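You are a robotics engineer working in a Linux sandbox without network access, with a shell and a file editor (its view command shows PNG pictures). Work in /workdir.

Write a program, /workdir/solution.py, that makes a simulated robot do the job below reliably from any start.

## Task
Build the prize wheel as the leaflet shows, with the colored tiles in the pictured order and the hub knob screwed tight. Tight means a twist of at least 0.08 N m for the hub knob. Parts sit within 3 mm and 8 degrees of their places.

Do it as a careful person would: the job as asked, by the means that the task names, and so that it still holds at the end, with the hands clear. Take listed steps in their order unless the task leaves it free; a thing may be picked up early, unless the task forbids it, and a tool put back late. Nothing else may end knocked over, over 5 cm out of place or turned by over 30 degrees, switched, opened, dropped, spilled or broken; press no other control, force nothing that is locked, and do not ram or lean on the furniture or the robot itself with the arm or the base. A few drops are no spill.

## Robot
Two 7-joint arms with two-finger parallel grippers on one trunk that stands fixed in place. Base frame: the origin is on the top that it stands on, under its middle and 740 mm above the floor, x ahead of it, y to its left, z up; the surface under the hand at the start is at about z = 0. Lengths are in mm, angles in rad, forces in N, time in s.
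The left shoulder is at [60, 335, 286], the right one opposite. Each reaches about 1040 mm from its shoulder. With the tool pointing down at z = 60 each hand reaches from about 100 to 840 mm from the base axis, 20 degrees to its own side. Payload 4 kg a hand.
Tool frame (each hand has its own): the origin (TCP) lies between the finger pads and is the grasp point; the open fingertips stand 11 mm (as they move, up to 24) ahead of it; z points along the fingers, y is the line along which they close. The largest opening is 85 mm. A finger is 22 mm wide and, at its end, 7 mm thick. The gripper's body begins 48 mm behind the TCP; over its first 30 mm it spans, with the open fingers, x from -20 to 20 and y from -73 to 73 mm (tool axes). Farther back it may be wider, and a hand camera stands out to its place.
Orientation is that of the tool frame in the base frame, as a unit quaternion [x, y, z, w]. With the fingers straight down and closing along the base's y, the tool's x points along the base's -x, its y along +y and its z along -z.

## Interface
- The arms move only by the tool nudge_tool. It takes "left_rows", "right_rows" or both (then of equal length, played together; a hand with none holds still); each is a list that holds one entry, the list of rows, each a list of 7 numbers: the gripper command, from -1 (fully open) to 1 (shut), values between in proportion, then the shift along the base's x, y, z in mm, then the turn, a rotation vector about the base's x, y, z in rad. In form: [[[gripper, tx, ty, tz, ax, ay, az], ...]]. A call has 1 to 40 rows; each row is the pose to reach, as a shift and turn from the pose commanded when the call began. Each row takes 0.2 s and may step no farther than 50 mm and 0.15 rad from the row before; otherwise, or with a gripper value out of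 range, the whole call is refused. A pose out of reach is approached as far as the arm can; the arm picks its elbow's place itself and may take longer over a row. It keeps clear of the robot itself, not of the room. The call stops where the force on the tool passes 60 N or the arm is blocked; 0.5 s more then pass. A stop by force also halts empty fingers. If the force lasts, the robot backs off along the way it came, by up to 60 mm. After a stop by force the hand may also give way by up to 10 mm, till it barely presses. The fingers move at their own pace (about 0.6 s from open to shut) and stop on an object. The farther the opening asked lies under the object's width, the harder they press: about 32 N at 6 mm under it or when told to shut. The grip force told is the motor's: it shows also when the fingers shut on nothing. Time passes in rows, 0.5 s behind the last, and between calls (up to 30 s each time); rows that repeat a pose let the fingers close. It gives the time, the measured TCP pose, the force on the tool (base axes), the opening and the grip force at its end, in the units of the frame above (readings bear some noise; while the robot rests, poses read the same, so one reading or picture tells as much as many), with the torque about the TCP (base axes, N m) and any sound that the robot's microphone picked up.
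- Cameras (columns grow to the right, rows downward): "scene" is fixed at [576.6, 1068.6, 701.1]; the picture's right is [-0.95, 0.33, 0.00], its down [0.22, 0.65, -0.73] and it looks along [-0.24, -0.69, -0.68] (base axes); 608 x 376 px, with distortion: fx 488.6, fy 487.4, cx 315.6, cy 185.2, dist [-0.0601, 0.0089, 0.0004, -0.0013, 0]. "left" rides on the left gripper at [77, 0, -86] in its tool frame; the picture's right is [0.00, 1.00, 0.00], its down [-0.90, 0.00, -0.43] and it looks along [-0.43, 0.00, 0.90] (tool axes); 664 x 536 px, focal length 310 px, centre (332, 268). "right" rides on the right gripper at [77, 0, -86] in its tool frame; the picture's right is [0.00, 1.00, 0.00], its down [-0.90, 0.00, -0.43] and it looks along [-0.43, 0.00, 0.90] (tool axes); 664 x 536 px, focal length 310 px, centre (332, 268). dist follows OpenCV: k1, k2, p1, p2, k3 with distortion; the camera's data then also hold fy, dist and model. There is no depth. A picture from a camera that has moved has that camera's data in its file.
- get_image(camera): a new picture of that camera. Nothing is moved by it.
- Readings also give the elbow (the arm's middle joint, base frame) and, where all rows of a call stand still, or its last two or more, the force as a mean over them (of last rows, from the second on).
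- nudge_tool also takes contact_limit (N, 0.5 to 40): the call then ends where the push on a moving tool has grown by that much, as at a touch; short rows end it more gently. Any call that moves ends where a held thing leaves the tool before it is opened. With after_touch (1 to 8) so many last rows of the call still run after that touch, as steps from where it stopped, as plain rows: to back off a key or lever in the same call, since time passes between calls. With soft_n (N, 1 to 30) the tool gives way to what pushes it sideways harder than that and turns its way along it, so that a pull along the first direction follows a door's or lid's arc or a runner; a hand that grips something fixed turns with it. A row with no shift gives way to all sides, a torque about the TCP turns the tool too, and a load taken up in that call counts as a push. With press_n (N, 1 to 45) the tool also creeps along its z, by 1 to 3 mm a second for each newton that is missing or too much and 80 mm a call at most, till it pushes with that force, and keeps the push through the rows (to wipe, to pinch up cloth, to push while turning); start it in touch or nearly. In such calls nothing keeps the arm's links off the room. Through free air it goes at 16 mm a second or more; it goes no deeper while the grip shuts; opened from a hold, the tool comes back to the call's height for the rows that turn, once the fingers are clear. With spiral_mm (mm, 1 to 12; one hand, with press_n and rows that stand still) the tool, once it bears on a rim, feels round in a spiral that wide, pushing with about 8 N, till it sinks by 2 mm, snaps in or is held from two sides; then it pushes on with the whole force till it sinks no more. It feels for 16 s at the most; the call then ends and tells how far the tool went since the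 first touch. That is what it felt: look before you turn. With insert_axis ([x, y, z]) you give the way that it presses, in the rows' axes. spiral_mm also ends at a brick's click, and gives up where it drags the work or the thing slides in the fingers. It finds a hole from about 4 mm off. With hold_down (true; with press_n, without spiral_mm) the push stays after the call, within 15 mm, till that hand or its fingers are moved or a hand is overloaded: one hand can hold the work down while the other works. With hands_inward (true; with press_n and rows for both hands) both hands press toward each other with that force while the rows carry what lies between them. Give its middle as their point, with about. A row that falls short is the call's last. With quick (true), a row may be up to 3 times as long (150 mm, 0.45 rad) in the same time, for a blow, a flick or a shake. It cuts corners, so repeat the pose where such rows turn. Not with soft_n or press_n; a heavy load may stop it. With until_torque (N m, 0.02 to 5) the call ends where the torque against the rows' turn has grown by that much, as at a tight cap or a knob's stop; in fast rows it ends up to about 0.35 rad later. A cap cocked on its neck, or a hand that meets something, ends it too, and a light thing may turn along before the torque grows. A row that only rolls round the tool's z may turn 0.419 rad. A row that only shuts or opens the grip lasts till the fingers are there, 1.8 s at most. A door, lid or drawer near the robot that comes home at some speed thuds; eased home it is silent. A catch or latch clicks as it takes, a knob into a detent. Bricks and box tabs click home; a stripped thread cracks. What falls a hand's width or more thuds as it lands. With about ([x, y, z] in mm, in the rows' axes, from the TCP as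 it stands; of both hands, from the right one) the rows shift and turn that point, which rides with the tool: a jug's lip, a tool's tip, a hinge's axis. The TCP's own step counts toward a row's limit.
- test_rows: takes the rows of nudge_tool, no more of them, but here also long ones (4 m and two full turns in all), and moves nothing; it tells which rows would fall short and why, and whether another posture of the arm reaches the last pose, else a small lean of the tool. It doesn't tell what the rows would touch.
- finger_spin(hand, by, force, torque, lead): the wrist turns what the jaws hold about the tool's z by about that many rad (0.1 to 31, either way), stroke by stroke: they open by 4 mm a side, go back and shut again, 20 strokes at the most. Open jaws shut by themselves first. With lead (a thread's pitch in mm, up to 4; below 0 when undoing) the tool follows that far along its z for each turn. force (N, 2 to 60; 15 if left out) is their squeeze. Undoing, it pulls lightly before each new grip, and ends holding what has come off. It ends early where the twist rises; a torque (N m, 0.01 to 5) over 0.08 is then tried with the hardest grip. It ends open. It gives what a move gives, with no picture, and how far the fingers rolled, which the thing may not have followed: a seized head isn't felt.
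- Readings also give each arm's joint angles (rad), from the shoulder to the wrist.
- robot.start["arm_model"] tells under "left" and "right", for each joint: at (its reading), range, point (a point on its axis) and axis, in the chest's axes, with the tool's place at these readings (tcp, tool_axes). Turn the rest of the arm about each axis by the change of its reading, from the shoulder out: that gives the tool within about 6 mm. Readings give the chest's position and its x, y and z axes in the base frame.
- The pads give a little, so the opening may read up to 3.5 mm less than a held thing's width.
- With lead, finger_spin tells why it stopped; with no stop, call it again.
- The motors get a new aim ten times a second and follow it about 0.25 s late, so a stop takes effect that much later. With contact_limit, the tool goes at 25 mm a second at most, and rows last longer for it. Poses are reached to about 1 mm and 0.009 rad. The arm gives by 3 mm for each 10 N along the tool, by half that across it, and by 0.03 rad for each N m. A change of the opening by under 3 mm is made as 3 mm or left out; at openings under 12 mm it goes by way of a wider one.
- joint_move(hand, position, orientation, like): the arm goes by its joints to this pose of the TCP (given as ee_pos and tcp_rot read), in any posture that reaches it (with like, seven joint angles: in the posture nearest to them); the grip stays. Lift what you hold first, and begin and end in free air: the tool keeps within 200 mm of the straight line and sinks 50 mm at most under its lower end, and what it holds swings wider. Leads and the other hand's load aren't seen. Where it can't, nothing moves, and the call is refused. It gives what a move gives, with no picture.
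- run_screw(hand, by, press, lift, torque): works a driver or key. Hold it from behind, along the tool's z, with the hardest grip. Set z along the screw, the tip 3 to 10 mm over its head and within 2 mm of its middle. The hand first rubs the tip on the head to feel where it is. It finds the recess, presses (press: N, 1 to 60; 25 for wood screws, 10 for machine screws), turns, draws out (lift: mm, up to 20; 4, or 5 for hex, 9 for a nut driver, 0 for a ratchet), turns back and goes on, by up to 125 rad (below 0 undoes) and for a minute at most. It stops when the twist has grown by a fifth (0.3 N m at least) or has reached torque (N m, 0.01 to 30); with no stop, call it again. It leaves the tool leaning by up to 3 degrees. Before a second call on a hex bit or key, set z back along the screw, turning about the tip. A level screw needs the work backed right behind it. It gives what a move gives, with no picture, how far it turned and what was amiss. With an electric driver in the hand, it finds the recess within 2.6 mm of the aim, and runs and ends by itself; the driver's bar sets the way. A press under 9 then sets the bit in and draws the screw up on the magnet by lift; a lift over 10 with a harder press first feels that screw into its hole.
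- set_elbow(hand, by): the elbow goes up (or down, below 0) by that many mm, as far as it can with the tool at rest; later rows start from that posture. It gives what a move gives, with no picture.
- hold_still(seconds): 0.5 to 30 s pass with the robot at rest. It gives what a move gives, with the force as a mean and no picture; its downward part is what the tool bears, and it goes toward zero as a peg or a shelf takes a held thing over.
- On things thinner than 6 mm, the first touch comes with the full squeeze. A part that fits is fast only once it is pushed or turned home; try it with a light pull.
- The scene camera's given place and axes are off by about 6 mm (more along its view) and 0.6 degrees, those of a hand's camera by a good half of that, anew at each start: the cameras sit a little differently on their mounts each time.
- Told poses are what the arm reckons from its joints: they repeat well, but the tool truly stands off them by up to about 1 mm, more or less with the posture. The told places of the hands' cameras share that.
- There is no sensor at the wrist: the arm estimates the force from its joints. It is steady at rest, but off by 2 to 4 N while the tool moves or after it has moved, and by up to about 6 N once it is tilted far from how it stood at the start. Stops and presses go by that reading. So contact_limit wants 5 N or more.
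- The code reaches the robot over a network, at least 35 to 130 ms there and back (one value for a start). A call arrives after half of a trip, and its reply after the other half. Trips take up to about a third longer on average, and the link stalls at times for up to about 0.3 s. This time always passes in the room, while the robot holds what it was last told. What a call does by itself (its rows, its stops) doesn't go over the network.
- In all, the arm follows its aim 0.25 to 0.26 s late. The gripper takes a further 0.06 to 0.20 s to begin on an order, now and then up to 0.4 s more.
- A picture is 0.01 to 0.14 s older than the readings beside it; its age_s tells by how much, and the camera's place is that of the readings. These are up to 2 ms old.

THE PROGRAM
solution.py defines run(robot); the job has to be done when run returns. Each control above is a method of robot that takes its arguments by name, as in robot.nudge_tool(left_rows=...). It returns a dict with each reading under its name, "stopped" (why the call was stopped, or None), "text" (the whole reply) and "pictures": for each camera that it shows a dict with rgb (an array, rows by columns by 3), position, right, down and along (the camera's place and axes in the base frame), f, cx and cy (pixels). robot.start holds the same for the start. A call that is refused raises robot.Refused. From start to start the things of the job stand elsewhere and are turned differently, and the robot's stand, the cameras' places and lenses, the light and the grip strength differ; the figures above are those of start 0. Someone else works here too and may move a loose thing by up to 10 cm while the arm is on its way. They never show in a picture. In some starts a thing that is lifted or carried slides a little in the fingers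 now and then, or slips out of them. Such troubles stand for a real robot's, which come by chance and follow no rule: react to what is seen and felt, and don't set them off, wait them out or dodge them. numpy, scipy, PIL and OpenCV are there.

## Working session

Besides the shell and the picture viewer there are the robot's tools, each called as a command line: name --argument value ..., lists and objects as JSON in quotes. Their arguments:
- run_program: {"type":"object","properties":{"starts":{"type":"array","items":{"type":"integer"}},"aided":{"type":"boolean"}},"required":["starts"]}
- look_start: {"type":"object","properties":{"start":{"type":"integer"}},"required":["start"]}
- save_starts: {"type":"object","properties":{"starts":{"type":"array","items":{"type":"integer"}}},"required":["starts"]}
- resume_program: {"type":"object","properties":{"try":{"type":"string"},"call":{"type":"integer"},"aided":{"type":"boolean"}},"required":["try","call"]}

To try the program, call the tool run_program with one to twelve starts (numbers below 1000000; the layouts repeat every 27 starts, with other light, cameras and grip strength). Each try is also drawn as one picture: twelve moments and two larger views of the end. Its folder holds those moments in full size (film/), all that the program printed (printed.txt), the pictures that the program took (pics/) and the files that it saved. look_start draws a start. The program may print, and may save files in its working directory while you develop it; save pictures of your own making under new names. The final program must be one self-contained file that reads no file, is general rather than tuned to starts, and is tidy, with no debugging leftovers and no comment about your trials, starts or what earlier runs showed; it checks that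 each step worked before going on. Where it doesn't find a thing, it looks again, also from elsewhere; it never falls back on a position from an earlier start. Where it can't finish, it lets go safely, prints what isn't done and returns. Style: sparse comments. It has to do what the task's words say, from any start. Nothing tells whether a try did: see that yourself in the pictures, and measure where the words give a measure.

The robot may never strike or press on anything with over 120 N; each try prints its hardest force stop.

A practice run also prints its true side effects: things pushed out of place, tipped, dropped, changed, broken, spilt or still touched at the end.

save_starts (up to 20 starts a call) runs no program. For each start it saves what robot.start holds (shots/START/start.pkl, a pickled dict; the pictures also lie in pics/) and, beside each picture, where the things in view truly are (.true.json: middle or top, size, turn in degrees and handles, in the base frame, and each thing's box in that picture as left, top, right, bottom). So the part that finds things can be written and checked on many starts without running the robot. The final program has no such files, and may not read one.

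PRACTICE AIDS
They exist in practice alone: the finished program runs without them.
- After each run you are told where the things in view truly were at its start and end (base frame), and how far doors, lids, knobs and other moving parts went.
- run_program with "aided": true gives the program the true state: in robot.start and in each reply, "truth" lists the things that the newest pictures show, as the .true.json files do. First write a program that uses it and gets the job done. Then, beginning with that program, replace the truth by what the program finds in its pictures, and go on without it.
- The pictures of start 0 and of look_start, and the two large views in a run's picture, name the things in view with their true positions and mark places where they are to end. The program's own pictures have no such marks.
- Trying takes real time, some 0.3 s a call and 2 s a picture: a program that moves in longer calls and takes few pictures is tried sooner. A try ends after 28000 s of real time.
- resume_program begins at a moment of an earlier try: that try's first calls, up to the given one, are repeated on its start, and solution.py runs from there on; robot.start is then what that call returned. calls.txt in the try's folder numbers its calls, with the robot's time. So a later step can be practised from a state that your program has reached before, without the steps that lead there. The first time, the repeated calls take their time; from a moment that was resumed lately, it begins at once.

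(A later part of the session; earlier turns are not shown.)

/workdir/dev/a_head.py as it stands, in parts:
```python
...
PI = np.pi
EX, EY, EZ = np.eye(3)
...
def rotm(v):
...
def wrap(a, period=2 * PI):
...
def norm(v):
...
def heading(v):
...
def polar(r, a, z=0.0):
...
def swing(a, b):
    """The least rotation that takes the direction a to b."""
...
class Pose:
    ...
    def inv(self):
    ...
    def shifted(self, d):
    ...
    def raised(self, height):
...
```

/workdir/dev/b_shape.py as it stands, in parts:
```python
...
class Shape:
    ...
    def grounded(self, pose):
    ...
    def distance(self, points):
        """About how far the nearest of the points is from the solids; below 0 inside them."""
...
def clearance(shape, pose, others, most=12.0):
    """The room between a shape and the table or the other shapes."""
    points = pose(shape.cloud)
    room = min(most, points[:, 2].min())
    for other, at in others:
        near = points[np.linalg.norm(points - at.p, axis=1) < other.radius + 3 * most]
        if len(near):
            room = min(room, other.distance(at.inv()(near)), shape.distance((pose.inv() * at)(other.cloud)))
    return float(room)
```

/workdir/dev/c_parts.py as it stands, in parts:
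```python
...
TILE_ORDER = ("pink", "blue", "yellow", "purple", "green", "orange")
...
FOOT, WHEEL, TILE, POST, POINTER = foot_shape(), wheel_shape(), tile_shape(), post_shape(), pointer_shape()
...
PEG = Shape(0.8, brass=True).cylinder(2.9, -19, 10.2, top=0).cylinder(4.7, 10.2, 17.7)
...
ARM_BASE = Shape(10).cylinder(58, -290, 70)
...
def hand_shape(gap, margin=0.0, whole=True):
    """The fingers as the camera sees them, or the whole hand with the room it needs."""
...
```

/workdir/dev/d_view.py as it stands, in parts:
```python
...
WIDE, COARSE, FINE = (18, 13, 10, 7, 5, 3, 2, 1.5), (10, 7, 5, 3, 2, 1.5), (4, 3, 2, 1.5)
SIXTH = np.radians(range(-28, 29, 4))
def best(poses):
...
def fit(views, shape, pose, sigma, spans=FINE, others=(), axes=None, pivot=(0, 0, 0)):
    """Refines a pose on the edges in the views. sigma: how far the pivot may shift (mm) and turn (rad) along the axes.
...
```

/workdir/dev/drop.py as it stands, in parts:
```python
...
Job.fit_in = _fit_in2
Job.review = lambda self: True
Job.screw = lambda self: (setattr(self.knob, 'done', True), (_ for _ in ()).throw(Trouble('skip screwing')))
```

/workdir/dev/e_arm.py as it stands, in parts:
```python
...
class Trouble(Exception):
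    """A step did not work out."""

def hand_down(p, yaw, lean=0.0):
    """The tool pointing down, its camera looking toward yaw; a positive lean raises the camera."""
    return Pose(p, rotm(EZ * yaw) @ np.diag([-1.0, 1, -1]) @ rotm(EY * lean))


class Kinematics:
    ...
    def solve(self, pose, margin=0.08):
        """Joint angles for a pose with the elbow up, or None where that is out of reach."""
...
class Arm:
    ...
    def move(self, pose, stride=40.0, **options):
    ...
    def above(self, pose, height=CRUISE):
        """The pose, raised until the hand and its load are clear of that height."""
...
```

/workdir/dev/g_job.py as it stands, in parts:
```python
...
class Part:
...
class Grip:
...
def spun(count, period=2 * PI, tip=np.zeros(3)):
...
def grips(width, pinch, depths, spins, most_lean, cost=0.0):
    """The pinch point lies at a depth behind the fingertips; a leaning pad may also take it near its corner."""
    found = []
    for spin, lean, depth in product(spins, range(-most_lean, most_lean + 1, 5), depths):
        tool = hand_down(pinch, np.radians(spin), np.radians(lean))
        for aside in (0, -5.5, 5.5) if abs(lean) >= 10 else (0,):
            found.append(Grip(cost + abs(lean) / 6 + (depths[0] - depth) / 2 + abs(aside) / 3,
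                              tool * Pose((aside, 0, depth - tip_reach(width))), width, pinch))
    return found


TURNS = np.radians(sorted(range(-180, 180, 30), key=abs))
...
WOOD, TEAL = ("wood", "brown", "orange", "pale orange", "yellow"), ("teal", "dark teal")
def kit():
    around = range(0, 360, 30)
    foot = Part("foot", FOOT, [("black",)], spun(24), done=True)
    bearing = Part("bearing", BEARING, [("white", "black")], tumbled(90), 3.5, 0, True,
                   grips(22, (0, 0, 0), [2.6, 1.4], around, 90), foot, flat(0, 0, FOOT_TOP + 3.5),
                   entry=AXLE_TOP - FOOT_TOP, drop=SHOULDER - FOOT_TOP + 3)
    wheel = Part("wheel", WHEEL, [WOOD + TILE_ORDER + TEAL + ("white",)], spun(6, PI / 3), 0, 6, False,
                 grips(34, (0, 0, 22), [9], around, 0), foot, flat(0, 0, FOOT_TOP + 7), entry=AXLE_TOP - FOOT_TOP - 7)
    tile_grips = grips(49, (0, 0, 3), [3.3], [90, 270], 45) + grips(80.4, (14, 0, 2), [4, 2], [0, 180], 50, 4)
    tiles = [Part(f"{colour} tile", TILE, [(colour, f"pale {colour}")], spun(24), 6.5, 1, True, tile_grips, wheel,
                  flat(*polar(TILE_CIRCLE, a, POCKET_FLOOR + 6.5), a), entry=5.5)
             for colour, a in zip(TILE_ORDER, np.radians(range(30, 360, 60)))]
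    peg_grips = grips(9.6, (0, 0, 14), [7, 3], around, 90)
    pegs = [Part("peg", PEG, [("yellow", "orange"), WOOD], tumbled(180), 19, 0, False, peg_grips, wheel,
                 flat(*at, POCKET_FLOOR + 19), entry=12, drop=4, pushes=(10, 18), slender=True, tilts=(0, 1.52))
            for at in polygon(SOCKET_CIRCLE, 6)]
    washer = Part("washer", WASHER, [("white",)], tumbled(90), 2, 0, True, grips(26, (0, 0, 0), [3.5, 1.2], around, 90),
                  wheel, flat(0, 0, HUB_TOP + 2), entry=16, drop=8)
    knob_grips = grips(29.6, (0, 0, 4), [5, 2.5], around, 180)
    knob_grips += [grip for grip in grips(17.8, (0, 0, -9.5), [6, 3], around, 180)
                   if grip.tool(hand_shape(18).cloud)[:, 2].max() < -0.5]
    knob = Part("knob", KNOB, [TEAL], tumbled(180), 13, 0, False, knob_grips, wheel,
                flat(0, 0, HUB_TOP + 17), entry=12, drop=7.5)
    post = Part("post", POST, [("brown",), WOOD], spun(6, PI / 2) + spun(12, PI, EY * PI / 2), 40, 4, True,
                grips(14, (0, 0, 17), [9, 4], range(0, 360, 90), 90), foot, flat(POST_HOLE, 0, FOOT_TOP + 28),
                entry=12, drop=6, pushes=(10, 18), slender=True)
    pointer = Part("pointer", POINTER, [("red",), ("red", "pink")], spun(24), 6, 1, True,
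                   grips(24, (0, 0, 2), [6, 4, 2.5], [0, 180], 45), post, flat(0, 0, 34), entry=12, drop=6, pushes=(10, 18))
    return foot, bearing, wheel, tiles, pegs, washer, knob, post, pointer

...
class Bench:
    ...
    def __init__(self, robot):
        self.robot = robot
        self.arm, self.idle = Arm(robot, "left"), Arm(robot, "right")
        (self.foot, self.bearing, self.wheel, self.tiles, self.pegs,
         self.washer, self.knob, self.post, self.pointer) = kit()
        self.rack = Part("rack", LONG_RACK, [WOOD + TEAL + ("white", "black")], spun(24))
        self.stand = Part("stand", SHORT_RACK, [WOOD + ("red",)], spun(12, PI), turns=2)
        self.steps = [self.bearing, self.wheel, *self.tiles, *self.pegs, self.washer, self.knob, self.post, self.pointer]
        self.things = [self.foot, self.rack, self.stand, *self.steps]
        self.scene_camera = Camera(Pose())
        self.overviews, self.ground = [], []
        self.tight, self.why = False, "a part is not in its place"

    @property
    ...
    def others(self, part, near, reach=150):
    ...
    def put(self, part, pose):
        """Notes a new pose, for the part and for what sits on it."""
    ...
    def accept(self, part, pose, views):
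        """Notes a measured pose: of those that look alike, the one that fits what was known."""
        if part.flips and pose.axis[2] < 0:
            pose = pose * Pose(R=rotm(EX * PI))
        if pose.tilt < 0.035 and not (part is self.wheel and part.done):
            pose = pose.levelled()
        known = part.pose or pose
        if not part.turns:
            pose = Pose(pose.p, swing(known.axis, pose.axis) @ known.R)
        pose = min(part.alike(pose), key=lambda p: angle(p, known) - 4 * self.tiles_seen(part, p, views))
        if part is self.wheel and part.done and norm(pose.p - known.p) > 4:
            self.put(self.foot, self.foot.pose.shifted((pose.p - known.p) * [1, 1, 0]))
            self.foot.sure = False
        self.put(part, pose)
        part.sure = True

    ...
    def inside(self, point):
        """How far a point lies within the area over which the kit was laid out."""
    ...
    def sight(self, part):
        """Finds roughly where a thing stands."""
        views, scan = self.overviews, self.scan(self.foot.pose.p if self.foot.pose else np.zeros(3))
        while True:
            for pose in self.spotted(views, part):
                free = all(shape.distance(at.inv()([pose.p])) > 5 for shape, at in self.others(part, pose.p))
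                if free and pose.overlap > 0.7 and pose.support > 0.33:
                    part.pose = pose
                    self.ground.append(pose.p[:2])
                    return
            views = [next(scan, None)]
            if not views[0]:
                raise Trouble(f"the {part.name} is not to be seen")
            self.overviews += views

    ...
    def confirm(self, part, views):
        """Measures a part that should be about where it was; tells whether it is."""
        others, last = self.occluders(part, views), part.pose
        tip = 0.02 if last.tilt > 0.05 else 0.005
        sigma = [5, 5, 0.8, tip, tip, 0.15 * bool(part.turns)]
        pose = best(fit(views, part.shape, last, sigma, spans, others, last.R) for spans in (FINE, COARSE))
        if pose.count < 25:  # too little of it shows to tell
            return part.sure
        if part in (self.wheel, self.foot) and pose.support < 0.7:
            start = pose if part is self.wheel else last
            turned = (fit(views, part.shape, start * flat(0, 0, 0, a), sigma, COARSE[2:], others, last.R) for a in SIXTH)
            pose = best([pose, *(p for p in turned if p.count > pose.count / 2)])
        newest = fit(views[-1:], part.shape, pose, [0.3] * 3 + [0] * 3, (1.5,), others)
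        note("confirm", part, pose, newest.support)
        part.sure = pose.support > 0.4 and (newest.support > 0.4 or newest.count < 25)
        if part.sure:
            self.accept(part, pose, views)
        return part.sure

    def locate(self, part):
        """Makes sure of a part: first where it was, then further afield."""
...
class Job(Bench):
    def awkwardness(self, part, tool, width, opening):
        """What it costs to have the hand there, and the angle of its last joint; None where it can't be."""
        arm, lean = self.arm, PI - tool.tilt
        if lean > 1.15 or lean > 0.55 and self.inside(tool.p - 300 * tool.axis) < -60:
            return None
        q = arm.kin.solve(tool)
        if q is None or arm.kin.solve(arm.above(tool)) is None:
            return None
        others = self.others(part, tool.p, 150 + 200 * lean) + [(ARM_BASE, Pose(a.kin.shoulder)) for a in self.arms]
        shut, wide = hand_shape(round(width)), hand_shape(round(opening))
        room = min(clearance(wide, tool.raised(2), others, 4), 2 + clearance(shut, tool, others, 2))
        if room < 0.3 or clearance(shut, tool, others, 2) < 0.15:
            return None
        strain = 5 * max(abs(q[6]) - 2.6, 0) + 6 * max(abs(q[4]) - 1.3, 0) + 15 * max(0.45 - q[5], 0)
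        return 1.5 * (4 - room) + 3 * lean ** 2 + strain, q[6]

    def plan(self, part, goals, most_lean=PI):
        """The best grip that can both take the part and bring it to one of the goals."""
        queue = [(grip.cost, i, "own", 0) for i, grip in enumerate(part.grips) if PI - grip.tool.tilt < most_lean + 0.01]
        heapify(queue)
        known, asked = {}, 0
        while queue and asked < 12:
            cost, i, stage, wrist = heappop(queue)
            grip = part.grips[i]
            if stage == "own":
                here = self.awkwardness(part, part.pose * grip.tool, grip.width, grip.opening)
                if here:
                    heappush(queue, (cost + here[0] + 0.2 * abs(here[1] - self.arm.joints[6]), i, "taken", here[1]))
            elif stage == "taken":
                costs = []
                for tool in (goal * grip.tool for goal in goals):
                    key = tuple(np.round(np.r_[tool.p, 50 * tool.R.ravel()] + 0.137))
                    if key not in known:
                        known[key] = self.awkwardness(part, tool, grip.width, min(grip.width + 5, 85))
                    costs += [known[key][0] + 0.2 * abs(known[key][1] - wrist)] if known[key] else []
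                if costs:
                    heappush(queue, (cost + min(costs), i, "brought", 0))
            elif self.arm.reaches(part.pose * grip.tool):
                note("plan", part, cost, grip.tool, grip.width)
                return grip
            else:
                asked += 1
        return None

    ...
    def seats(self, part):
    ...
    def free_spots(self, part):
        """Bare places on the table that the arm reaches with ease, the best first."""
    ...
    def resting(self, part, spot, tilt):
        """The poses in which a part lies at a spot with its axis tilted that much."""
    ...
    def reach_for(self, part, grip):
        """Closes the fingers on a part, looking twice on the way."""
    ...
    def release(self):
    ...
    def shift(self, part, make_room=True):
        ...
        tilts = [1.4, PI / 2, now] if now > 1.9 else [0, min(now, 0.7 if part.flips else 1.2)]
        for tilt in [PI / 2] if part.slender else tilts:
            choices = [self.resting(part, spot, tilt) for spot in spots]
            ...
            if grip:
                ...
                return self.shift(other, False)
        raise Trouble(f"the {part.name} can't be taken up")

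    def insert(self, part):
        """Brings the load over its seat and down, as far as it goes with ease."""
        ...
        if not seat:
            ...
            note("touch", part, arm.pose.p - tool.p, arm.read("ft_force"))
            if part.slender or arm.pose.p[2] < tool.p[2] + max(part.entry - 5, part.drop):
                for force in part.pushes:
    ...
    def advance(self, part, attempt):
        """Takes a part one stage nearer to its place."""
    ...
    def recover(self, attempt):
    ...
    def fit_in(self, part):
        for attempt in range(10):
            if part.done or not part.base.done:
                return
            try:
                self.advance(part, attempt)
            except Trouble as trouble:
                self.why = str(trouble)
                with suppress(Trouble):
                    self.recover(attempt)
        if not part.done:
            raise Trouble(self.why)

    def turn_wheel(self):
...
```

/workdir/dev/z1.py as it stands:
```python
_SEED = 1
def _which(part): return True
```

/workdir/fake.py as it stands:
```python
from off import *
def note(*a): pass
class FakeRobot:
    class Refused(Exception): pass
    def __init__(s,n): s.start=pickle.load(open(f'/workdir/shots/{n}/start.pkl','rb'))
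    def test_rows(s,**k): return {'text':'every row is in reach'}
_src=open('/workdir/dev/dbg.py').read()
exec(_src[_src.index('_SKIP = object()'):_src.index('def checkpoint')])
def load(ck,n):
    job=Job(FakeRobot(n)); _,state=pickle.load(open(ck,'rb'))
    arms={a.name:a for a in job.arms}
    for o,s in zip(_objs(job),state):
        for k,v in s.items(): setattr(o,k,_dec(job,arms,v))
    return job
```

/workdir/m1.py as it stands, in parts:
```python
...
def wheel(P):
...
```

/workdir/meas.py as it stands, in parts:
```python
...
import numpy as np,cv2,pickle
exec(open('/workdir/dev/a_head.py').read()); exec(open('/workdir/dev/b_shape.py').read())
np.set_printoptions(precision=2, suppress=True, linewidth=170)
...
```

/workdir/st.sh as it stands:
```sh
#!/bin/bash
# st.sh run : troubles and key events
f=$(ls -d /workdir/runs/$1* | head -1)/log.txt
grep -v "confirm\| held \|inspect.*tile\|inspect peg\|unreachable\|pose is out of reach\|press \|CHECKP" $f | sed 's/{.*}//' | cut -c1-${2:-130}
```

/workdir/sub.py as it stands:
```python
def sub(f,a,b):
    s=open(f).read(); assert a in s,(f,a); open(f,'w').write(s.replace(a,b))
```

View /workdir/v/a.png

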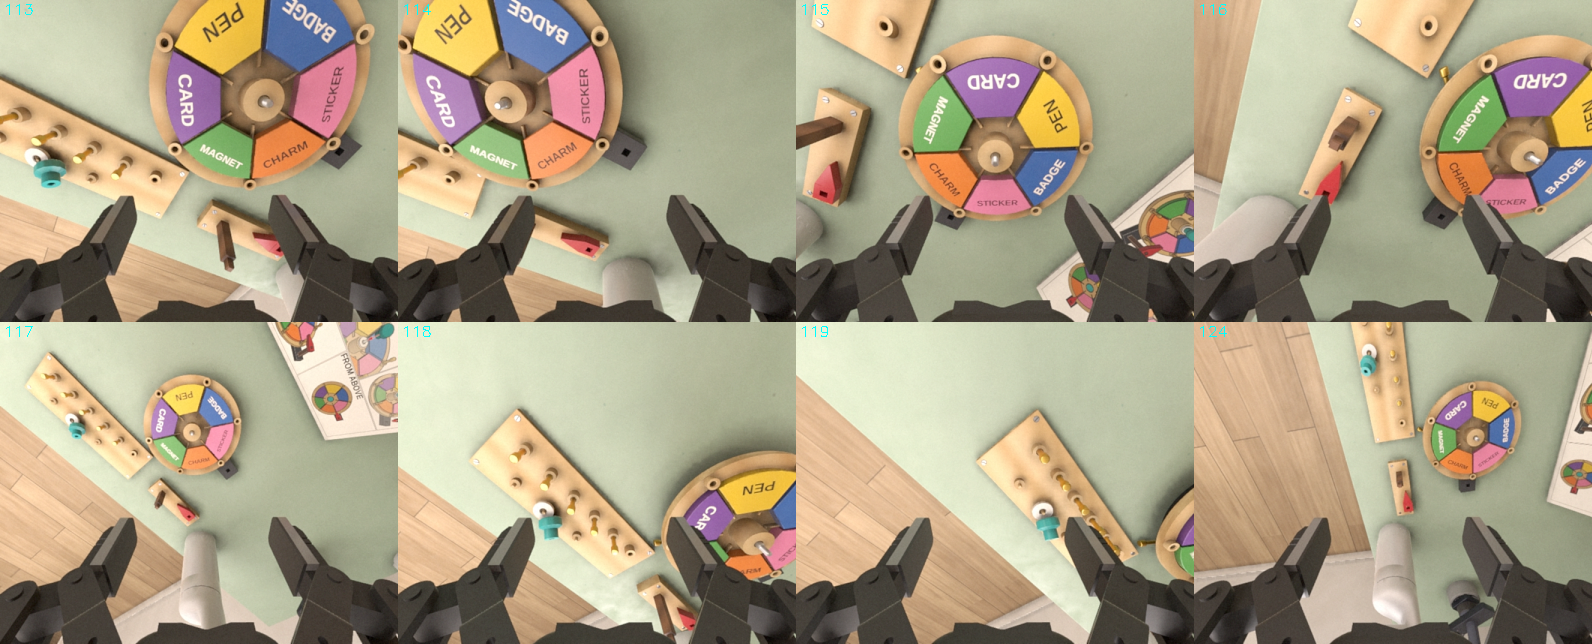

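```bash
cd /workdir; python3 - <<'E'
from sub import sub
f='dev/g_job.py'
sub(f,"for aside in (0, -5.5, 5.5) if abs(lean) >= 10 else (0,):","for aside in (0, -5, 5, -8, 8) if abs(lean) >= 10 else (0,):")
sub(f,'''    peg_grips = grips(9.6, (0, 0, 14), [7, 3], around, 90)
''','''    peg_grips = grips(9.6, (0, 0, 14), [7, 3], around, 90) + grips(5.8, (0, 0, -6), [2.3], around, 180, 6)
    peg_grips += [Grip(12, Pose(R=R @ rotm(EX * PI / 2)) * grip.tool.shifted(EX * aside), 36.7, grip.pinch)
                  for grip in grips(36.7, (0, 0, 0), [1.8], [0, 180], 0) for R in spun(12) for aside in (0, -8, 8)]
''')
sub(f,'''    knob_grips = grips(29.6, (0, 0, 4), [5, 2.5], around, 180)
    knob_grips += [grip for grip in grips(17.8, (0, 0, -9.5), [6, 3], around, 180)
                   if grip.tool(hand_shape(18).cloud)[:, 2].max() < -0.5]
''','''    knob_grips = grips(29.6, (0, 0, 4), [5, 2.5], around, 180) + grips(17.8, (0, 0, -9.5), [6, 3], around, 180)
''')
sub(f,'''    wheel = Part("wheel", WHEEL, [WOOD + TILE_ORDER + TEAL + ("white",)], spun(6, PI / 3), 0, 6, False,
                 grips(34, (0, 0, 22), [9], around, 0), foot,''','''    wheel = Part("wheel", WHEEL, [WOOD + TILE_ORDER + TEAL + ("white",)], spun(6, PI / 3), 0, 6, False,
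                 grips(34, (0, 0, 22), [9], around, 0) + grips(34, (0, 0, 28), [5], around, 0, 3),
                 foot,''')
sub(f,'''        if not part.turns:
            pose = Pose(pose.p, swing(known.axis, pose.axis) @ known.R)
''','''        if not part.turns:
            level_y = rotm(EZ * heading(pose.axis)) @ rotm(EY * pose.tilt)
            pose = Pose(pose.p, level_y if np.sin(pose.tilt) > 0.15 else swing(known.axis, pose.axis) @ known.R)
''')
sub(f,'''        tip = 0.02 if last.tilt > 0.05 else 0.005
        sigma = [5, 5, 0.8, tip, tip, 0.15 * bool(part.turns)]
        pose = best(fit(views, part.shape, last, sigma, spans, others, last.R) for spans in (FINE, COARSE))
''','''        tilted = np.sin(last.tilt) > 0.05
        sigma = [5, 5, 0.1, 0.01, 0.01, 0.15] if tilted else [5, 5, 0.8, 0.005, 0.005, 0.15 * bool(part.turns)]
        pose = best(fit(views, part.shape, last, sigma, spans, others) for spans in (FINE, COARSE))
''')
sub(f,"sigma, COARSE[2:], others, last.R) for a in SIXTH)","sigma, COARSE[2:], others) for a in SIXTH)")
sub(f,'''                here = self.awkwardness(part, part.pose * grip.tool, grip.width, grip.opening)
                if here:
''','''                here = self.awkwardness(part, part.pose * grip.tool, grip.width, grip.opening)
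                if here and hand_shape(round(grip.width) + 2, 0.8).distance(grip.tool.inv()(part.shape.cloud)) > -0.3:
''')
sub(f,"tilts=(0, 1.52))","tilts=(0, 1.51))")
E
cat > t4.py <<'E'
from fake import *
import time
job=load('runs/034_start87/ck358.pkl',27+87%27 if False else 0)
E
ls shots | tr '\n' ' '; ls runs/034_start87/ck*; grep CHECKP runs/034_start87/log.txt | tr '\n' ';'
```

```text
0 1 10 11 12 13 14 15 16 17 18 19 2 20 21 22 23 24 25 26 27 3 31 35 38 4 45 5 58 6 7 8 9 runs/034_start87/ck139.pkl
runs/034_start87/ck163.pkl
runs/034_start87/ck188.pkl
runs/034_start87/ck235.pkl
runs/034_start87/ck264.pkl
runs/034_start87/ck288.pkl
runs/034_start87/ck334.pkl
runs/034_start87/ck358.pkl
runs/034_start87/ck382.pkl
runs/034_start87/ck406.pkl
runs/034_start87/ck430.pkl
runs/034_start87/ck454.pkl
runs/034_start87/ck478.pkl
runs/034_start87/ck502.pkl
runs/034_start87/ck526.pkl
runs/034_start87/ck552.pkl
runs/034_start87/ck577.pkl
runs/034_start87/ck97.pkl
[127 v21] CHECKPOINT 97 bearing;[184 v31] CHECKPOINT 139 wheel;[215 v39] CHECKPOINT 163 pink tile;[253 v47] CHECKPOINT 188 blue tile;[310 v61] CHECKPOINT 235 yellow tile;[349 v69] CHECKPOINT 264 purple tile;[377 v77] CHECKPOINT 288 green tile;[432 v91] CHECKPOINT 334 orange tile;[459 v99] CHECKPOINT 358 peg;[488 v107] CHECKPOINT 382 peg;[514 v115] CHECKPOINT 406 peg;[542 v123] CHECKPOINT 430 peg;[570 v131] CHECKPOINT 454 peg;[596 v139] CHECKPOINT 478 peg;[625 v147] CHECKPOINT 502 washer;[653 v155] CHECKPOINT 526 knob;[851 v163] CHECKPOINT 552 post;[881 v171] CHECKPOINT 577 pointer;
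```

```bash
cd /workdir; nproc; cat > t4.py <<'E'
from fake import *
import time,sys
from multiprocessing import Pool
def one(seed):
    job=load('runs/034_start87/ck358.pkl',87%27)
    rng=np.random.default_rng(seed); peg=job.pegs[0]
    while True:
        p=job.wheel.pose.p*[1,1,0]+polar(rng.uniform(100,200),rng.uniform(0,2*PI))
        pose=PEG.grounded(Pose(p,rotm(EZ*rng.uniform(0,2*PI))@rotm(EY*1.51)))
        if clearance(PEG,pose.raised(1),job.others(peg,p))>0.3: break
    room=clearance(PEG,pose.raised(3),[o for o in job.others(peg,p)],50)
    peg.pose=pose; t=time.time()
    g=job.plan(peg,[s.raised(peg.drop) for s in job.seats(peg)]); kind='direct'
    if not g:
        spots=job.free_spots(peg)[:30:10]; kind='shift'
        g=job.plan(peg,[x.raised(4) for s in spots for x in job.resting(peg,s,PI/2)])
    s=f'{seed} r {norm((p-job.wheel.pose.p)[:2]):.0f} p {p[:2].round()} head-rel {np.degrees(wrap(heading(pose.axis)-heading(job.arm.kin.shoulder-p))):.0f} inside {job.inside(p):.0f} t {time.time()-t:.1f} '
    if g: s+=f'{kind} w {g.width} lean {180-np.degrees((pose*g.tool).tilt):.0f} ins-lean {180-np.degrees(g.tool.tilt):.0f}'
    else: s+='NONE'
    return s
if __name__=='__main__':
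    for s in Pool(4).map(one,range(28)): print(s)
E
OMP_NUM_THREADS=1 OPENBLAS_NUM_THREADS=1 python3 t4.py
```

```text
2
0 r 102 p [440. 253.] head-rel 160 inside -40 t 26.2 NONE
1 r 151 p [545. 301.] head-rel -125 inside -93 t 13.2 direct w 9.6 lean 27 ins-lean 60
2 r 126 p [363. 467.] head-rel 89 inside 73 t 39.8 shift w 9.6 lean 2 ins-lean 85
3 r 109 p [410. 455.] head-rel 89 inside 108 t 36.6 shift w 5.8 lean 7 ins-lean 80
4 r 194 p [207. 333.] head-rel 170 inside 54 t 20.4 direct w 9.6 lean 27 ins-lean 60
5 r 181 p [465. 178.] head-rel 26 inside -106 t 14.9 direct w 9.6 lean 37 ins-lean 50
6 r 137 p [538. 336.] head-rel 47 inside -66 t 36.6 shift w 9.6 lean 2 ins-lean 85
7 r 163 p [531. 249.] head-rel 109 inside -114 t 7.0 direct w 9.6 lean 27 ins-lean 60
8 r 133 p [533. 336.] head-rel -66 inside -62 t 50.5 shift w 9.6 lean 3 ins-lean 90
9 r 178 p [363. 173.] head-rel 177 inside -29 t 5.9 direct w 9.6 lean 27 ins-lean 60
10 r 196 p [452. 536.] head-rel 91 inside 87 t 13.3 direct w 9.6 lean 37 ins-lean 50
11 r 113 p [288. 347.] head-rel 32 inside 106 t 28.7 NONE
12 r 125 p [519. 306.] head-rel -109 inside -70 t 38.9 shift w 9.6 lean 7 ins-lean 80
13 r 186 p [515. 200.] head-rel 128 inside -132 t 4.3 direct w 9.6 lean 27 ins-lean 60
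14 r 186 p [283. 203.] head-rel 47 inside 52 t 9.5 shift w 9.6 lean 3 ins-lean 90
15 r 169 p [469. 192.] head-rel -37 inside -100 t 23.9 direct w 9.6 lean 22 ins-lean 65
16 r 157 p [259. 413.] head-rel -169 inside 39 t 46.7 NONE
17 r 185 p [499. 503.] head-rel -1 inside 68 t 34.2 shift w 9.6 lean 2 ins-lean 85
18 r 140 p [372. 210.] head-rel -58 inside -13 t 41.5 shift w 5.8 lean 27 ins-lean 60
19 r 142 p [528. 283.] head-rel -76 inside -90 t 37.7 shift w 9.6 lean 2 ins-lean 85
20 r 128 p [277. 378.] head-rel -149 inside 76 t 48.3 shift w 5.8 lean 7 ins-lean 80
21 r 178 p [261. 237.] head-rel 100 inside 91 t 2.6 direct w 9.6 lean 42 ins-lean 45
22 r 137 p [444. 477.] head-rel -169 inside 95 t 9.5 direct w 9.6 lean 32 ins-lean 55
23 r 169 p [294. 215.] head-rel -108 inside 52 t 15.8 direct w 9.6 lean 22 ins-lean 65
24 r 133 p [291. 422.] head-rel 5 inside 55 t 25.5 shift w 9.6 lean 3 ins-lean 90
25 r 116 p [517. 347.] head-rel -104 inside -42 t 19.3 NONE
26 r 149 p [415. 495.] head-rel 179 inside 90 t 8.6 direct w 9.6 lean 37 ins-lean 50
27 r 132 p [521. 291.] head-rel 109 inside -80 t 8.9 direct w 9.6 lean 27 ins-lean 60
```

```bash
cd /workdir; python3 - <<'E'
from sub import sub
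f='dev/g_job.py'
sub(f,'''        q = arm.kin.solve(tool)
        if q is None or arm.kin.solve(arm.above(tool)) is None:
            return None
        others = self.others(part, tool.p, 150 + 200 * lean) + [(ARM_BASE, Pose(a.kin.shoulder)) for a in self.arms]
        shut, wide = hand_shape(round(width)), hand_shape(round(opening))
        room = min(clearance(wide, tool.raised(2), others, 4), 2 + clearance(shut, tool, others, 2))
        if room < 0.3 or clearance(shut, tool, others, 2) < 0.15:
            return None
''','''        others = self.others(part, tool.p, 150 + 200 * lean) + [(ARM_BASE, Pose(a.kin.shoulder)) for a in self.arms]
        room = 2 + clearance(hand_shape(round(width)), tool, others, 2)
        room = room > 2.15 and min(room, clearance(hand_shape(round(opening)), tool.raised(2), others, 4))
        q = arm.kin.solve(tool) if room > 0.3 else None
        if q is None or arm.kin.solve(arm.above(tool)) is None:
            return None
''')
sub('dev/b_shape.py','''        if len(near):
''','''        if len(near) and room > -3:
''')
sub(f,"Grip(cost + abs(lean) / 6 + ","Grip(cost + max(lean, -1.5 * lean) / 6 + ")
sub('t4.py',"ins-lean {180-np.degrees(g.tool.tilt):.0f}","ins-lean {np.sign(g.tool.R[2,0])*(180-np.degrees(g.tool.tilt)):.0f}")
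sub('t4.py',"Pool(4)","Pool(2)")
E
OMP_NUM_THREADS=1 OPENBLAS_NUM_THREADS=1 python3 t4.py
```

```text
0 r 102 p [440. 253.] head-rel 160 inside -40 t 1.5 NONE
1 r 151 p [545. 301.] head-rel -125 inside -93 t 0.7 direct w 9.6 lean 27 ins-lean 60
2 r 126 p [363. 467.] head-rel 89 inside 73 t 3.3 shift w 9.6 lean 2 ins-lean 85
3 r 109 p [410. 455.] head-rel 89 inside 108 t 3.2 shift w 5.8 lean 7 ins-lean 80
4 r 194 p [207. 333.] head-rel 170 inside 54 t 1.1 direct w 9.6 lean 27 ins-lean 60
5 r 181 p [465. 178.] head-rel 26 inside -106 t 1.0 direct w 9.6 lean 37 ins-lean 50
6 r 137 p [538. 336.] head-rel 47 inside -66 t 2.6 shift w 9.6 lean 2 ins-lean 85
7 r 163 p [531. 249.] head-rel 109 inside -114 t 0.6 direct w 9.6 lean 27 ins-lean 60
8 r 133 p [533. 336.] head-rel -66 inside -62 t 2.8 shift w 9.6 lean 3 ins-lean 90
9 r 178 p [363. 173.] head-rel 177 inside -29 t 0.5 direct w 9.6 lean 27 ins-lean 60
10 r 196 p [452. 536.] head-rel 91 inside 87 t 1.0 direct w 9.6 lean 37 ins-lean 50
11 r 113 p [288. 347.] head-rel 32 inside 106 t 2.7 NONE
12 r 125 p [519. 306.] head-rel -109 inside -70 t 2.6 shift w 9.6 lean 7 ins-lean 80
13 r 186 p [515. 200.] head-rel 128 inside -132 t 0.4 direct w 9.6 lean 27 ins-lean 60
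14 r 186 p [283. 203.] head-rel 47 inside 52 t 2.1 shift w 9.6 lean 3 ins-lean 90
15 r 169 p [469. 192.] head-rel -37 inside -100 t 1.6 direct w 9.6 lean 27 ins-lean 60
16 r 157 p [259. 413.] head-rel -169 inside 39 t 2.9 NONE
17 r 185 p [499. 503.] head-rel -1 inside 68 t 3.4 shift w 9.6 lean 2 ins-lean -85
18 r 140 p [372. 210.] head-rel -58 inside -13 t 2.4 shift w 5.8 lean 27 ins-lean 60
19 r 142 p [528. 283.] head-rel -76 inside -90 t 4.1 shift w 9.6 lean 2 ins-lean 85
20 r 128 p [277. 378.] head-rel -149 inside 76 t 3.6 shift w 5.8 lean 7 ins-lean 80
21 r 178 p [261. 237.] head-rel 100 inside 91 t 0.5 direct w 9.6 lean 42 ins-lean 45
22 r 137 p [444. 477.] head-rel -169 inside 95 t 1.2 direct w 9.6 lean 32 ins-lean 55
23 r 169 p [294. 215.] head-rel -108 inside 52 t 1.5 direct w 9.6 lean 27 ins-lean 60
24 r 133 p [291. 422.] head-rel 5 inside 55 t 4.6 shift w 9.6 lean 3 ins-lean -90
25 r 116 p [517. 347.] head-rel -104 inside -42 t 2.3 NONE
26 r 149 p [415. 495.] head-rel 179 inside 90 t 0.8 direct w 9.6 lean 37 ins-lean 50
27 r 132 p [521. 291.] head-rel 109 inside -80 t 0.6 direct w 9.6 lean 27 ins-lean 60
```

```bash
cd /workdir; python3 - <<'E'
from sub import sub
f='dev/g_job.py'
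sub('dev/e_arm.py','''def hand_down(''','''class Buried(Trouble):
    """A part can't be seen or got at."""


def hand_down(''')
sub(f,'''                        return
        raise Trouble(f"the {part.name} is not to be seen")''','''                        return
        raise Buried(f"the {part.name} is not to be seen")''')
sub(f,'''raise Trouble(f"the {part.name} can't be taken up")''','''raise Buried(f"the {part.name} can't be taken up")''')
sub(f,"for tilt in [PI / 2] if part.slender else tilts:","for tilt in [PI / 2, now] if part.slender else tilts:")
sub(f,'''        self.tight, self.why = False, "a part is not in its place"
''','''        self.tight, self.why, self.slid = False, "a part is not in its place", np.zeros(3)
''')
sub(f,'''    def insert(self, part):''','''    def slide(self):
        """Draws the foot and wheel aside by the hub, or back again, to uncover what has rolled under the rim."""
        arm, wheel, foot = self.arm, self.wheel, self.foot
        wheel.sure = False
        self.locate(wheel)
        free = heading(self.ground[1] - wheel.pose.p[:2])
        ways = [-self.slid] if self.slid.any() else [polar(far, free + turn) for far in (90, 60) for turn in TURNS[:5]]
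        around = [(t.shape, t.pose) for t in self.things if t is not foot and not t.done and t.sure]
        ways = [way for way in ways if self.slid.any() or self.inside(wheel.pose.p + way) > 0 and all(
            clearance(t.shape, t.pose.shifted(s * way + EZ * 3), around) > 1 for t in (foot, wheel) for s in (0.5, 1))]
        grip = ways and self.plan(wheel, [wheel.pose], 0)
        if grip:
            self.reach_for(wheel, grip)
            arm.load, start = None, arm.pose.p
            arm.move(arm.aim.shifted(ways[0]), 5, contact_limit=25)
            moved = (arm.pose.p - start) * [1, 1, 0]
            self.slid = np.zeros(3) if self.slid.any() else moved
            self.put(foot, foot.pose.shifted(moved))
            foot.sure = wheel.sure = False
            arm.grip(grip.opening)
            self.release()

    def insert(self, part):''')
sub(f,'''        for attempt in range(10):
            if part.done or not part.base.done:
                return
            try:
                self.advance(part, attempt)
            except Trouble as trouble:
                self.why = str(trouble)
                with suppress(Trouble):
                    self.recover(attempt)
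        if not part.done:
            raise Trouble(self.why)
''','''        for attempt in range(14):
            if part.done or not part.base.done:
                break
            try:
                self.advance(part, attempt)
            except Trouble as trouble:
                self.why = str(trouble)
                with suppress(Trouble):
                    self.recover(attempt)
                    if isinstance(trouble, Buried) and self.wheel.done and not self.arm.load:
                        self.slide()
        for _ in range(3):
            if self.slid.any() and not self.arm.load:
                with suppress(Trouble):
                    self.slide()
        if part.base.done and not part.done:
            raise Trouble(self.why)
''')
sub(f,'''            if part.slender or arm.pose.p[2] < tool.p[2] + max(part.entry - 5, part.drop):''','''            if part.slender and tool.tilt > 2.8 or arm.pose.p[2] < tool.p[2] + max(part.entry - 5, part.drop):''')
sub('dev/drop.py',"Job.review =","Job.review =")
E
echo '_SEED = 2
def _which(part): return part.name == "peg"' > dev/z1.py
cat >> dev/drop.py <<'E'
_fit_in3 = Job.fit_in
def _fit_in4(self, part):
    if part.name != 'peg' and not part.done and _which(self.pegs[0]) and not _which(part): raise Trouble('end of test')
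    return _fit_in3(self, part)
Job.fit_in = _fit_in4
E
./mk.sh dbg.py z1.py drop.py; echo "/workdir/runs/034_start87/ck358.pkl" > resume.txt; cat resume.txt; ls runs | tail -5
```

```text
/workdir/runs/034_start87/ck358.pkl
034_start99
035_start101
036_start101
037_start101
038_start87
```

resume_program --try "034_start87" --call 358

```text
start 87: the program ran to its end; ended at 4243 s after 2760 calls; force stops 0; side effects: none; picture: runs/039_start87/film.png
truly, at the start (base frame, mm): prize wheel foot middle [384.0, 316.0, 36.0], turned -118.0 degrees; ball bearing middle [435.0, 675.0, 15.0], turned -142.0 degrees; wooden wheel middle [584.0, 500.0, 16.0], turned -135.0 degrees; prize tile middle [294.0, 130.0, 7.0], turned -161.0 degrees; brass peg middle [470.0, 647.0, 27.0], turned -135.0 degrees; prize tile middle [158.0, 252.0, 7.0], turned -134.0 degrees; brass peg middle [442.0, 619.0, 27.0], turned -135.0 degrees; prize tile middle [147.0, 125.0, 7.0], turned -131.0 degrees; brass peg middle [414.0, 590.0, 27.0], turned -135.0 degrees; prize tile middle [216.0, 51.0, 7.0], turned -113.0 degrees; brass peg middle [385.0, 562.0, 27.0], turned -135.0 degrees; prize tile middle [223.0, 203.0, 7.0], turned -125.0 degrees; brass peg middle [357.0, 534.0, 27.0], turned -135.0 degrees; prize tile middle [24.0, 202.0, 7.0], turned -134.0 degrees; brass peg middle [329.0, 506.0, 27.0], turned -135.0 degrees; nylon washer middle [391.0, 627.0, 17.0], turned -135.0 degrees
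truly, at the end (base frame, mm): prize wheel foot middle [413.0, 340.0, 36.0], turned -110.0 degrees; wooden wheel middle [426.0, 372.0, 41.0], turned -151.0 degrees; prize tile middle [396.0, 320.0, 37.0], turned -30.0 degrees; brass peg middle [506.0, 418.0, 49.0], turned 142.0 degrees; prize tile middle [455.0, 320.0, 37.0], turned 30.0 degrees; brass peg middle [457.0, 540.0, 4.0], turned 98.0 degrees; prize tile middle [486.0, 372.0, 37.0], turned 90.0 degrees; brass peg middle [453.0, 559.0, 4.0], turned -137.0 degrees; prize tile middle [456.0, 424.0, 36.0], turned 150.0 degrees; brass peg middle [346.0, 420.0, 49.0], turned 135.0 degrees; prize tile middle [397.0, 424.0, 36.0], turned -150.0 degrees; brass peg middle [306.0, 172.0, 19.0], turned -24.0 degrees; prize tile middle [365.0, 372.0, 36.0], turned -90.0 degrees; brass peg middle [394.0, 357.0, 41.0], turned -138.0 degrees; nylon washer middle [391.0, 627.0, 17.0], turned -135.0 degrees; pointer post middle [231.0, 440.0, 44.0], turned -135.0 degrees
Stopped: end of test.
Not in place: peg, washer, knob, post, pointer.
```

```bash
cd /workdir; ./st.sh 039 120 | grep -v "recognise peg False\|contact" | awk 'NR<=150' | cut -c1-118
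```

```text
[0 v0] plan peg 3.30 [ 0.    0.   31.29] yaw -30.0 tilt 180.0 9.60
[468 v3] taken peg [328.54 505.74  26.61] yaw 45.4 tilt 0.2 sup 0.75/61 [ 0.44  0.07 -0.26]
[473 v3] DROPPED peg [365.8 300.6 149.7] yaw -20.5 tilt 179.7
[474 v3] TROUBLE the peg slipped out
[496 v10] recognise peg True [470.54 647.78  27.99] yaw 0.0 tilt 0.0
[496 v10] plan peg 2.74 [ 0.    0.   31.29] yaw -30.0 tilt 180.0 9.60
[506 v13] taken peg [470.69 647.63  27.82] yaw 0.2 tilt 0.0 sup 0.69/59 [0.16 0.1  0.59]
[518 v15] touch peg [ 0.07 -0.87 -1.26] [0.0, 0.2, 1.4]
[520 v16] in peg True [ 1.24  0.79 -2.04] yaw 0.1 tilt 0.3
[526 v18] plan peg 2.56 [ 0.    0.   31.29] yaw -60.0 tilt 180.0 9.60
[535 v21] taken peg [356.8  534.98  26.31] yaw 45.3 tilt 0.1 sup 0.60/60 [-0.33  0.13  0.28]
[540 v21]     left nudge_tool  F [0.6, 1.8, -1.1] gap 24.00 ['heard: thud']
[540 v21] DROPPED peg [423.8 429.4 151.2] yaw -33.4 tilt 180.0
[541 v21] TROUBLE the peg slipped out
[572 v30] recognise peg True [425.24 446.38   4.18] yaw 14.2 tilt 87.1
[572 v30] plan peg 20.18 [ 10.39 -17.99  20.84] yaw 120.0 tilt 95.0 9.60
[586 v33] taken peg [426.54 446.39   4.14] yaw 13.4 tilt 87.1 sup 0.70/60 [ 0.43  0.7  -0.46]
[600 v36] recognise peg True [505.1  510.01   4.03] yaw -2.2 tilt 87.1
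[600 v36] plan peg 19.93 [ 10.72 -18.58  21.55] yaw 120.0 tilt 130.0 9.60
[611 v39] taken peg [505.37 509.92   4.06] yaw -1.9 tilt 86.9 sup 0.41/73 [ 0.05  0.02 -0.1 ]
[626 v41] touch peg [ 0.29  0.06 -1.67] [-0.3, 1.9, 1.4]
[628 v42] in peg True [-0.24 -1.06 -4.02] yaw -0.2 tilt 0.5
[635 v44] plan peg 2.59 [ 0.    0.   31.29] yaw -120.0 tilt 180.0 9.60
[643 v47] taken peg [385.75 563.37  25.87] yaw 45.0 tilt 0.1 sup 0.73/59 [ 0.11 -0.16 -0.09]
[647 v47]     left nudge_tool  F [0.1, 2.1, -0.3] gap 24.00 ['heard: thud']
[647 v47] DROPPED peg [434.2 500.5 150. ] yaw -78.0 tilt 179.9
[648 v47] TROUBLE the peg slipped out
[654 v49] recognise peg True [420.48 515.44   4.22] yaw 26.2 tilt 87.1
[654 v49] plan peg 21.60 [-11.22  19.43  17.72] yaw -60.0 tilt 120.0 9.60
[664 v52] taken peg [420.8  515.46   4.17] yaw 24.9 tilt 86.7 sup 0.47/87 [-0.23 -0.02  0.17]
[675 v54] touch peg [ 0.23 -0.57 -1.34] [-0.2, 1.6, 1.5]
[677 v55] in peg True [ 0.17 -0.59 -3.61] yaw -0.4 tilt 0.4
[685 v57] plan peg 2.63 [ 0.    0.   31.29] yaw -150.0 tilt 180.0 9.60
[693 v60] taken peg [414.41 591.47  26.81] yaw 45.2 tilt 0.2 sup 0.88/62 [-0.25 -0.09  0.18]
[697 v60]     left nudge_tool  F [2.2, 1.8, -0.1] gap 24.00 ['heard: thud']
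[697 v60] DROPPED peg [433.8 509.6 150.4] yaw -109.8 tilt 179.5
[698 v60] TROUBLE the peg slipped out
[723 v67] recognise peg True [360.42 262.92  59.4 ] yaw 0.0 tilt 0.0
[723 v67] plan peg 1.27 [ 0.    0.   31.29] yaw 30.0 tilt 180.0 9.60
[734 v69] TROUBLE the fingers missed the peg
[741 v71] recognise peg True [430.32 368.86  42.9 ] yaw 33.9 tilt 87.1
[741 v71] TROUBLE the peg can't be taken up
[760 v73] plan wheel 0.03 [ 0.    0.   36.23] yaw 120.0 tilt 180.0 34
[768 v76] taken wheel [399.92 347.22  25.01] yaw -115.6 tilt 0.2 sup 0.84/328 [0.05 0.07 0.04]
[791 v82] recognise peg True [432.87 312.95  50.01] yaw 5.6 tilt 0.0
[791 v82] plan peg 2.84 [ 0.    0.   31.29] yaw 120.0 tilt 180.0 9.60
[800 v85] taken peg [433.15 312.15  49.33] yaw 5.5 tilt 0.3 sup 0.76/33 [ 0.11  0.05 -0.22]
[810 v87] touch peg [ 0.2  -0.01 -0.72] [0.2, 1.8, 2.0]
[812 v88] in peg True [ 0.99 -0.37 -2.42] yaw -0.2 tilt 0.0
[823 v92] plan wheel 0.05 [ 0.    0.   36.23] yaw -120.0 tilt 180.0 34
[830 v95] taken wheel [462.05 399.8   24.97] yaw -109.3 tilt 0.2 sup 0.86/359 [-0.4  -0.06 -0.06]
[842 v97] plan peg 2.59 [ 0.    0.   31.29] yaw 90.0 tilt 180.0 9.60
[853 v100] taken peg [442.81 618.51  26.1 ] yaw 45.0 tilt 0.0 sup 0.83/59 [-0.19  0.21 -0.37]
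[857 v100]     left nudge_tool  F [0.6, 1.0, 0.4] gap 24.00 ['heard: thud']
[857 v100] DROPPED peg [392.4 502.6 149.9] yaw 116.7 tilt 179.7
[858 v100] TROUBLE the peg slipped out
[979 v129] recognise peg True [340.7  518.33  15.59] yaw -53.5 tilt 106.6
[979 v129] plan peg 31.40 [ -0.   -23.33  -5.98] yaw -90.0 tilt 70.0 5.80
[986 v130] TROUBLE the peg is not where it was
[1016 v139] recognise peg True [266.38 459.23  10.24] yaw -112.0 tilt 120.7
[1016 v139] plan peg 35.98 [ 15.52  -8.96 -19.57] yaw -30.0 tilt 40.0 5.80
[1028 v140] TROUBLE the peg is not where it was
[1198 v180] TROUBLE the peg is not to be seen
[1203 v182] plan wheel 0.07 [ 0.    0.   36.23] yaw -0.0 tilt 180.0 34
[1211 v185] taken wheel [400.42 351.2   24.97] yaw -116.5 tilt 0.1 sup 0.86/347 [-0.5  -0.08  0.43]
[1231 v191] recognise peg True [386.48 390.92  28.58] yaw 11.8 tilt 24.6
[1231 v191] TROUBLE the peg can't be taken up
[1256 v193] plan wheel 0.10 [ 0.    0.   36.23] yaw 60.0 tilt 180.0 34
[1263 v196] taken wheel [463.01 402.3   24.99] yaw -117.6 tilt 0.1 sup 0.86/334 [-0.12 -0.05 -0.17]
[1312 v207] recognise peg True [477.49 524.9   18.06] yaw 65.9 tilt 141.0
[1312 v207] plan peg 25.97 [ 10.3  -17.84 -13.5 ] yaw -60.0 tilt 70.0 5.80
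[1323 v208] TROUBLE the peg is not where it was
[1500 v247] TROUBLE the peg is not to be seen
[1508 v249] plan wheel 0.03 [ 0.    0.   36.23] yaw -0.0 tilt 180.0 34
[1516 v252] taken wheel [402.89 355.23  24.91] yaw -125.0 tilt 0.1 sup 0.85/348 [ 0.49 -0.01  0.08]
[1686 v289] TROUBLE the peg is not to be seen
[1692 v291] plan wheel 0.05 [ 0.    0.   36.23] yaw -120.0 tilt 180.0 34
[1701 v294] taken wheel [465.88 405.65  24.85] yaw -127.4 tilt 0.3 sup 0.83/366 [-0.1   0.    0.17]
[1810 v316]     left set_elbow  F [0.5, 2.5, 0.1] gap 85.20 ['left hand out of reach, approached as far as the arm can
[1875 v331] TROUBLE the peg is not to be seen
[1882 v333] plan wheel 0.09 [ 0.    0.   36.23] yaw -120.0 tilt 180.0 34
[1889 v336] taken wheel [404.91 358.88  24.93] yaw -133.9 tilt 0.1 sup 0.84/373 [0.15 0.05 0.38]
[2062 v377] TROUBLE the peg is not to be seen
[2079 v379] plan wheel 0.06 [ 0.    0.   36.23] yaw -60.0 tilt 180.0 34
[2087 v382] taken wheel [471.44 409.73  24.99] yaw -141.7 tilt 0.4 sup 0.85/366 [-0.08  0.02  0.09]
[2197 v405]     left set_elbow  F [0.5, 0.2, -0.4] gap 84.70 ['left hand out of reach, approached as far as the arm ca
[2262 v419] TROUBLE the peg is not to be seen
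[2270 v421] plan wheel 0.03 [ 0.    0.   36.23] yaw -0.0 tilt 180.0 34
[2278 v424] taken wheel [410.63 361.05  24.98] yaw -134.4 tilt 0.1 sup 0.83/351 [-0.03 -0.02 -0.  ]
[2433 v459] TROUBLE the peg is not to be seen
[2450 v461] plan wheel 0.14 [ 0.    0.   36.23] yaw -120.0 tilt 180.0 34
[2459 v464] taken wheel [473.24 411.57  25.07] yaw -136.0 tilt 0.2 sup 0.84/363 [-0.13 -0.09 -0.15]
[2566 v489]     left set_elbow  F [3.0, -0.9, 0.3] gap 85.20 ['left hand out of reach, approached as far as the arm ca
[2636 v505] TROUBLE the peg is not to be seen
[2644 v507] plan wheel 0.06 [ 0.    0.   36.23] yaw -0.0 tilt 180.0 34
[2652 v510] taken wheel [413.66 364.71  24.85] yaw -142.6 tilt 0.3 sup 0.80/353 [-0.22 -0.1   0.34]
[2679 v512]     left set_elbow  F [1.6, 0.9, -0.5] gap 85.20 ['left hand out of reach, approached as far as the arm ca
[2856 v549] TROUBLE the peg is not to be seen
[2872 v551] plan wheel 0.02 [ 0.    0.   36.23] yaw -60.0 tilt 180.0 34
[2880 v554] taken wheel [474.96 413.8   24.89] yaw -143.9 tilt 0.3 sup 0.82/371 [ 0.08 -0.02 -0.08]
[2888 v554] TROUBLE the peg is not to be seen
[2888 v554] GAVE UP peg
[2891 v556] plan peg 2.89 [ 0.    0.   31.29] yaw 120.0 tilt 180.0 9.60
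[2896 v557] TROUBLE the peg is not where it was
[3036 v586]     left set_elbow  F [1.3, 1.0, 0.5] gap 85.20 ['left hand out of reach, approached as far as the arm can
[3084 v595] TROUBLE the peg is not to be seen
[3101 v597] plan wheel 0.17 [ 0.    0.   36.23] yaw -120.0 tilt 180.0 34
[3110 v600] taken wheel [416.23 365.8   24.94] yaw -136.0 tilt 0.2 sup 0.80/366 [ 0.49 -0.07  0.7 ]
[3275 v635]     left set_elbow  F [1.8, 2.1, 1.4] gap 84.70 ['left hand out of reach, approached as far as the arm can
[3305 v642] TROUBLE the peg is not to be seen
[3312 v644] plan wheel 0.03 [ 0.    0.   36.23] yaw -120.0 tilt 180.0 34
[3320 v647] taken wheel [478.56 415.14  24.94] yaw -143.6 tilt 0.5 sup 0.81/373 [ 0.11 -0.01  0.37]
[3419 v672] recognise peg True [342.12 498.89  21.93] yaw 90.4 tilt 131.5
[3419 v672] plan peg 29.99 [  9.55 -16.54 -19.4 ] yaw -60.0 tilt 75.0 5.80
[3435 v673] TROUBLE the peg is not where it was
[3563 v700]     left set_elbow  F [1.8, 1.4, 0.1] gap 85.20 ['left hand out of reach, approached as far as the arm can
[3612 v708] recognise peg True [460.55 539.23   4.18] yaw 53.9 tilt 87.1
[3721 v727]     left set_elbow  F [0.7, 0.7, 0.2] gap 85.20 ['left hand out of reach, approached as far as the arm can
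[3742 v730]     left set_elbow  F [1.0, 1.6, 0.0] gap 85.20 ['left hand out of reach, approached as far as the arm can
[3810 v747] TROUBLE the peg is not to be seen
[3818 v749] plan wheel 0.20 [ 0.    0.   36.23] yaw 60.0 tilt 180.0 34
[3827 v752] taken wheel [420.52 370.84  24.94] yaw -151.2 tilt 0.1 sup 0.56/318 [-0.6  -0.05 -0.09]
[3984 v789] TROUBLE the peg is not to be seen
[4000 v791] plan wheel 0.02 [ 0.    0.   36.23] yaw -60.0 tilt 180.0 34
[4007 v794] taken wheel [483.8  420.96  25.07] yaw -159.3 tilt 0.2 sup 0.81/375 [-0.    0.01  0.59]
[4045 v802] recognise peg True [504.9  324.73  48.8 ] yaw 11.7 tilt 0.0
[4045 v802] plan peg 17.69 [10.35 17.93 23.4 ] yaw -120.0 tilt 135.0 9.60
[4064 v805] taken peg [504.67 324.99  48.64] yaw 12.0 tilt 0.3 sup 0.62/65 [0.08 0.16 0.26]
[4082 v806] plan peg 22.86 [ 11.22 -19.43  17.72] yaw 120.0 tilt 120.0 9.60
[4084 v807] TROUBLE the peg is not where it was
[4089 v809] recognise peg True [581.53 503.04   4.13] yaw 58.9 tilt 87.1
[4145 v823] recognise peg True [422.95 280.05  49.28] yaw -89.9 tilt 0.0
[4145 v823] plan peg 5.72 [ 0.   10.88 29.64] yaw 90.0 tilt 170.0 9.60
[4164 v826] taken peg [422.91 280.07  49.09] yaw -89.8 tilt 0.2 sup 0.61/102 [-0.41 -0.16  0.62]
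[4176 v827] plan peg 20.79 [ 10.35 -17.93  23.4 ] yaw 120.0 tilt 135.0 9.60
[4187 v830] taken peg [583.58 500.29   4.17] yaw 56.7 tilt 86.9 sup 0.32/58 [-0.07 -0.13 -0.3 ]
[4195 v830] DROPPED peg [383.4 452.2 143. ] yaw -54.4 tilt 137.8
[4197 v830] TROUBLE the peg slipped out
[4202 v830]     left set_elbow  F [0.6, 1.1, 0.4] gap 85.20 ['left hand out of reach, approached as far as the arm can
[4204 v832] recognise peg True [416.42 426.61  47.7 ] yaw 65.0 tilt 87.1
[4204 v832] plan peg 22.91 [-19.43  11.22  17.72] yaw -30.0 tilt 120.0 9.60
[4216 v835] taken peg [416.68 426.24  47.68] yaw 64.2 tilt 87.1 sup 0.62/91 [ 0.47 -0.09  0.03]
[4229 v837] touch peg [ 0.14 -0.35 -1.21] [0.0, 1.0, 1.2]
[4230 v838] in peg True [-0.05  0.37 -2.93] yaw -0.1 tilt 0.7
[4238 v840] TROUBLE end of test
```

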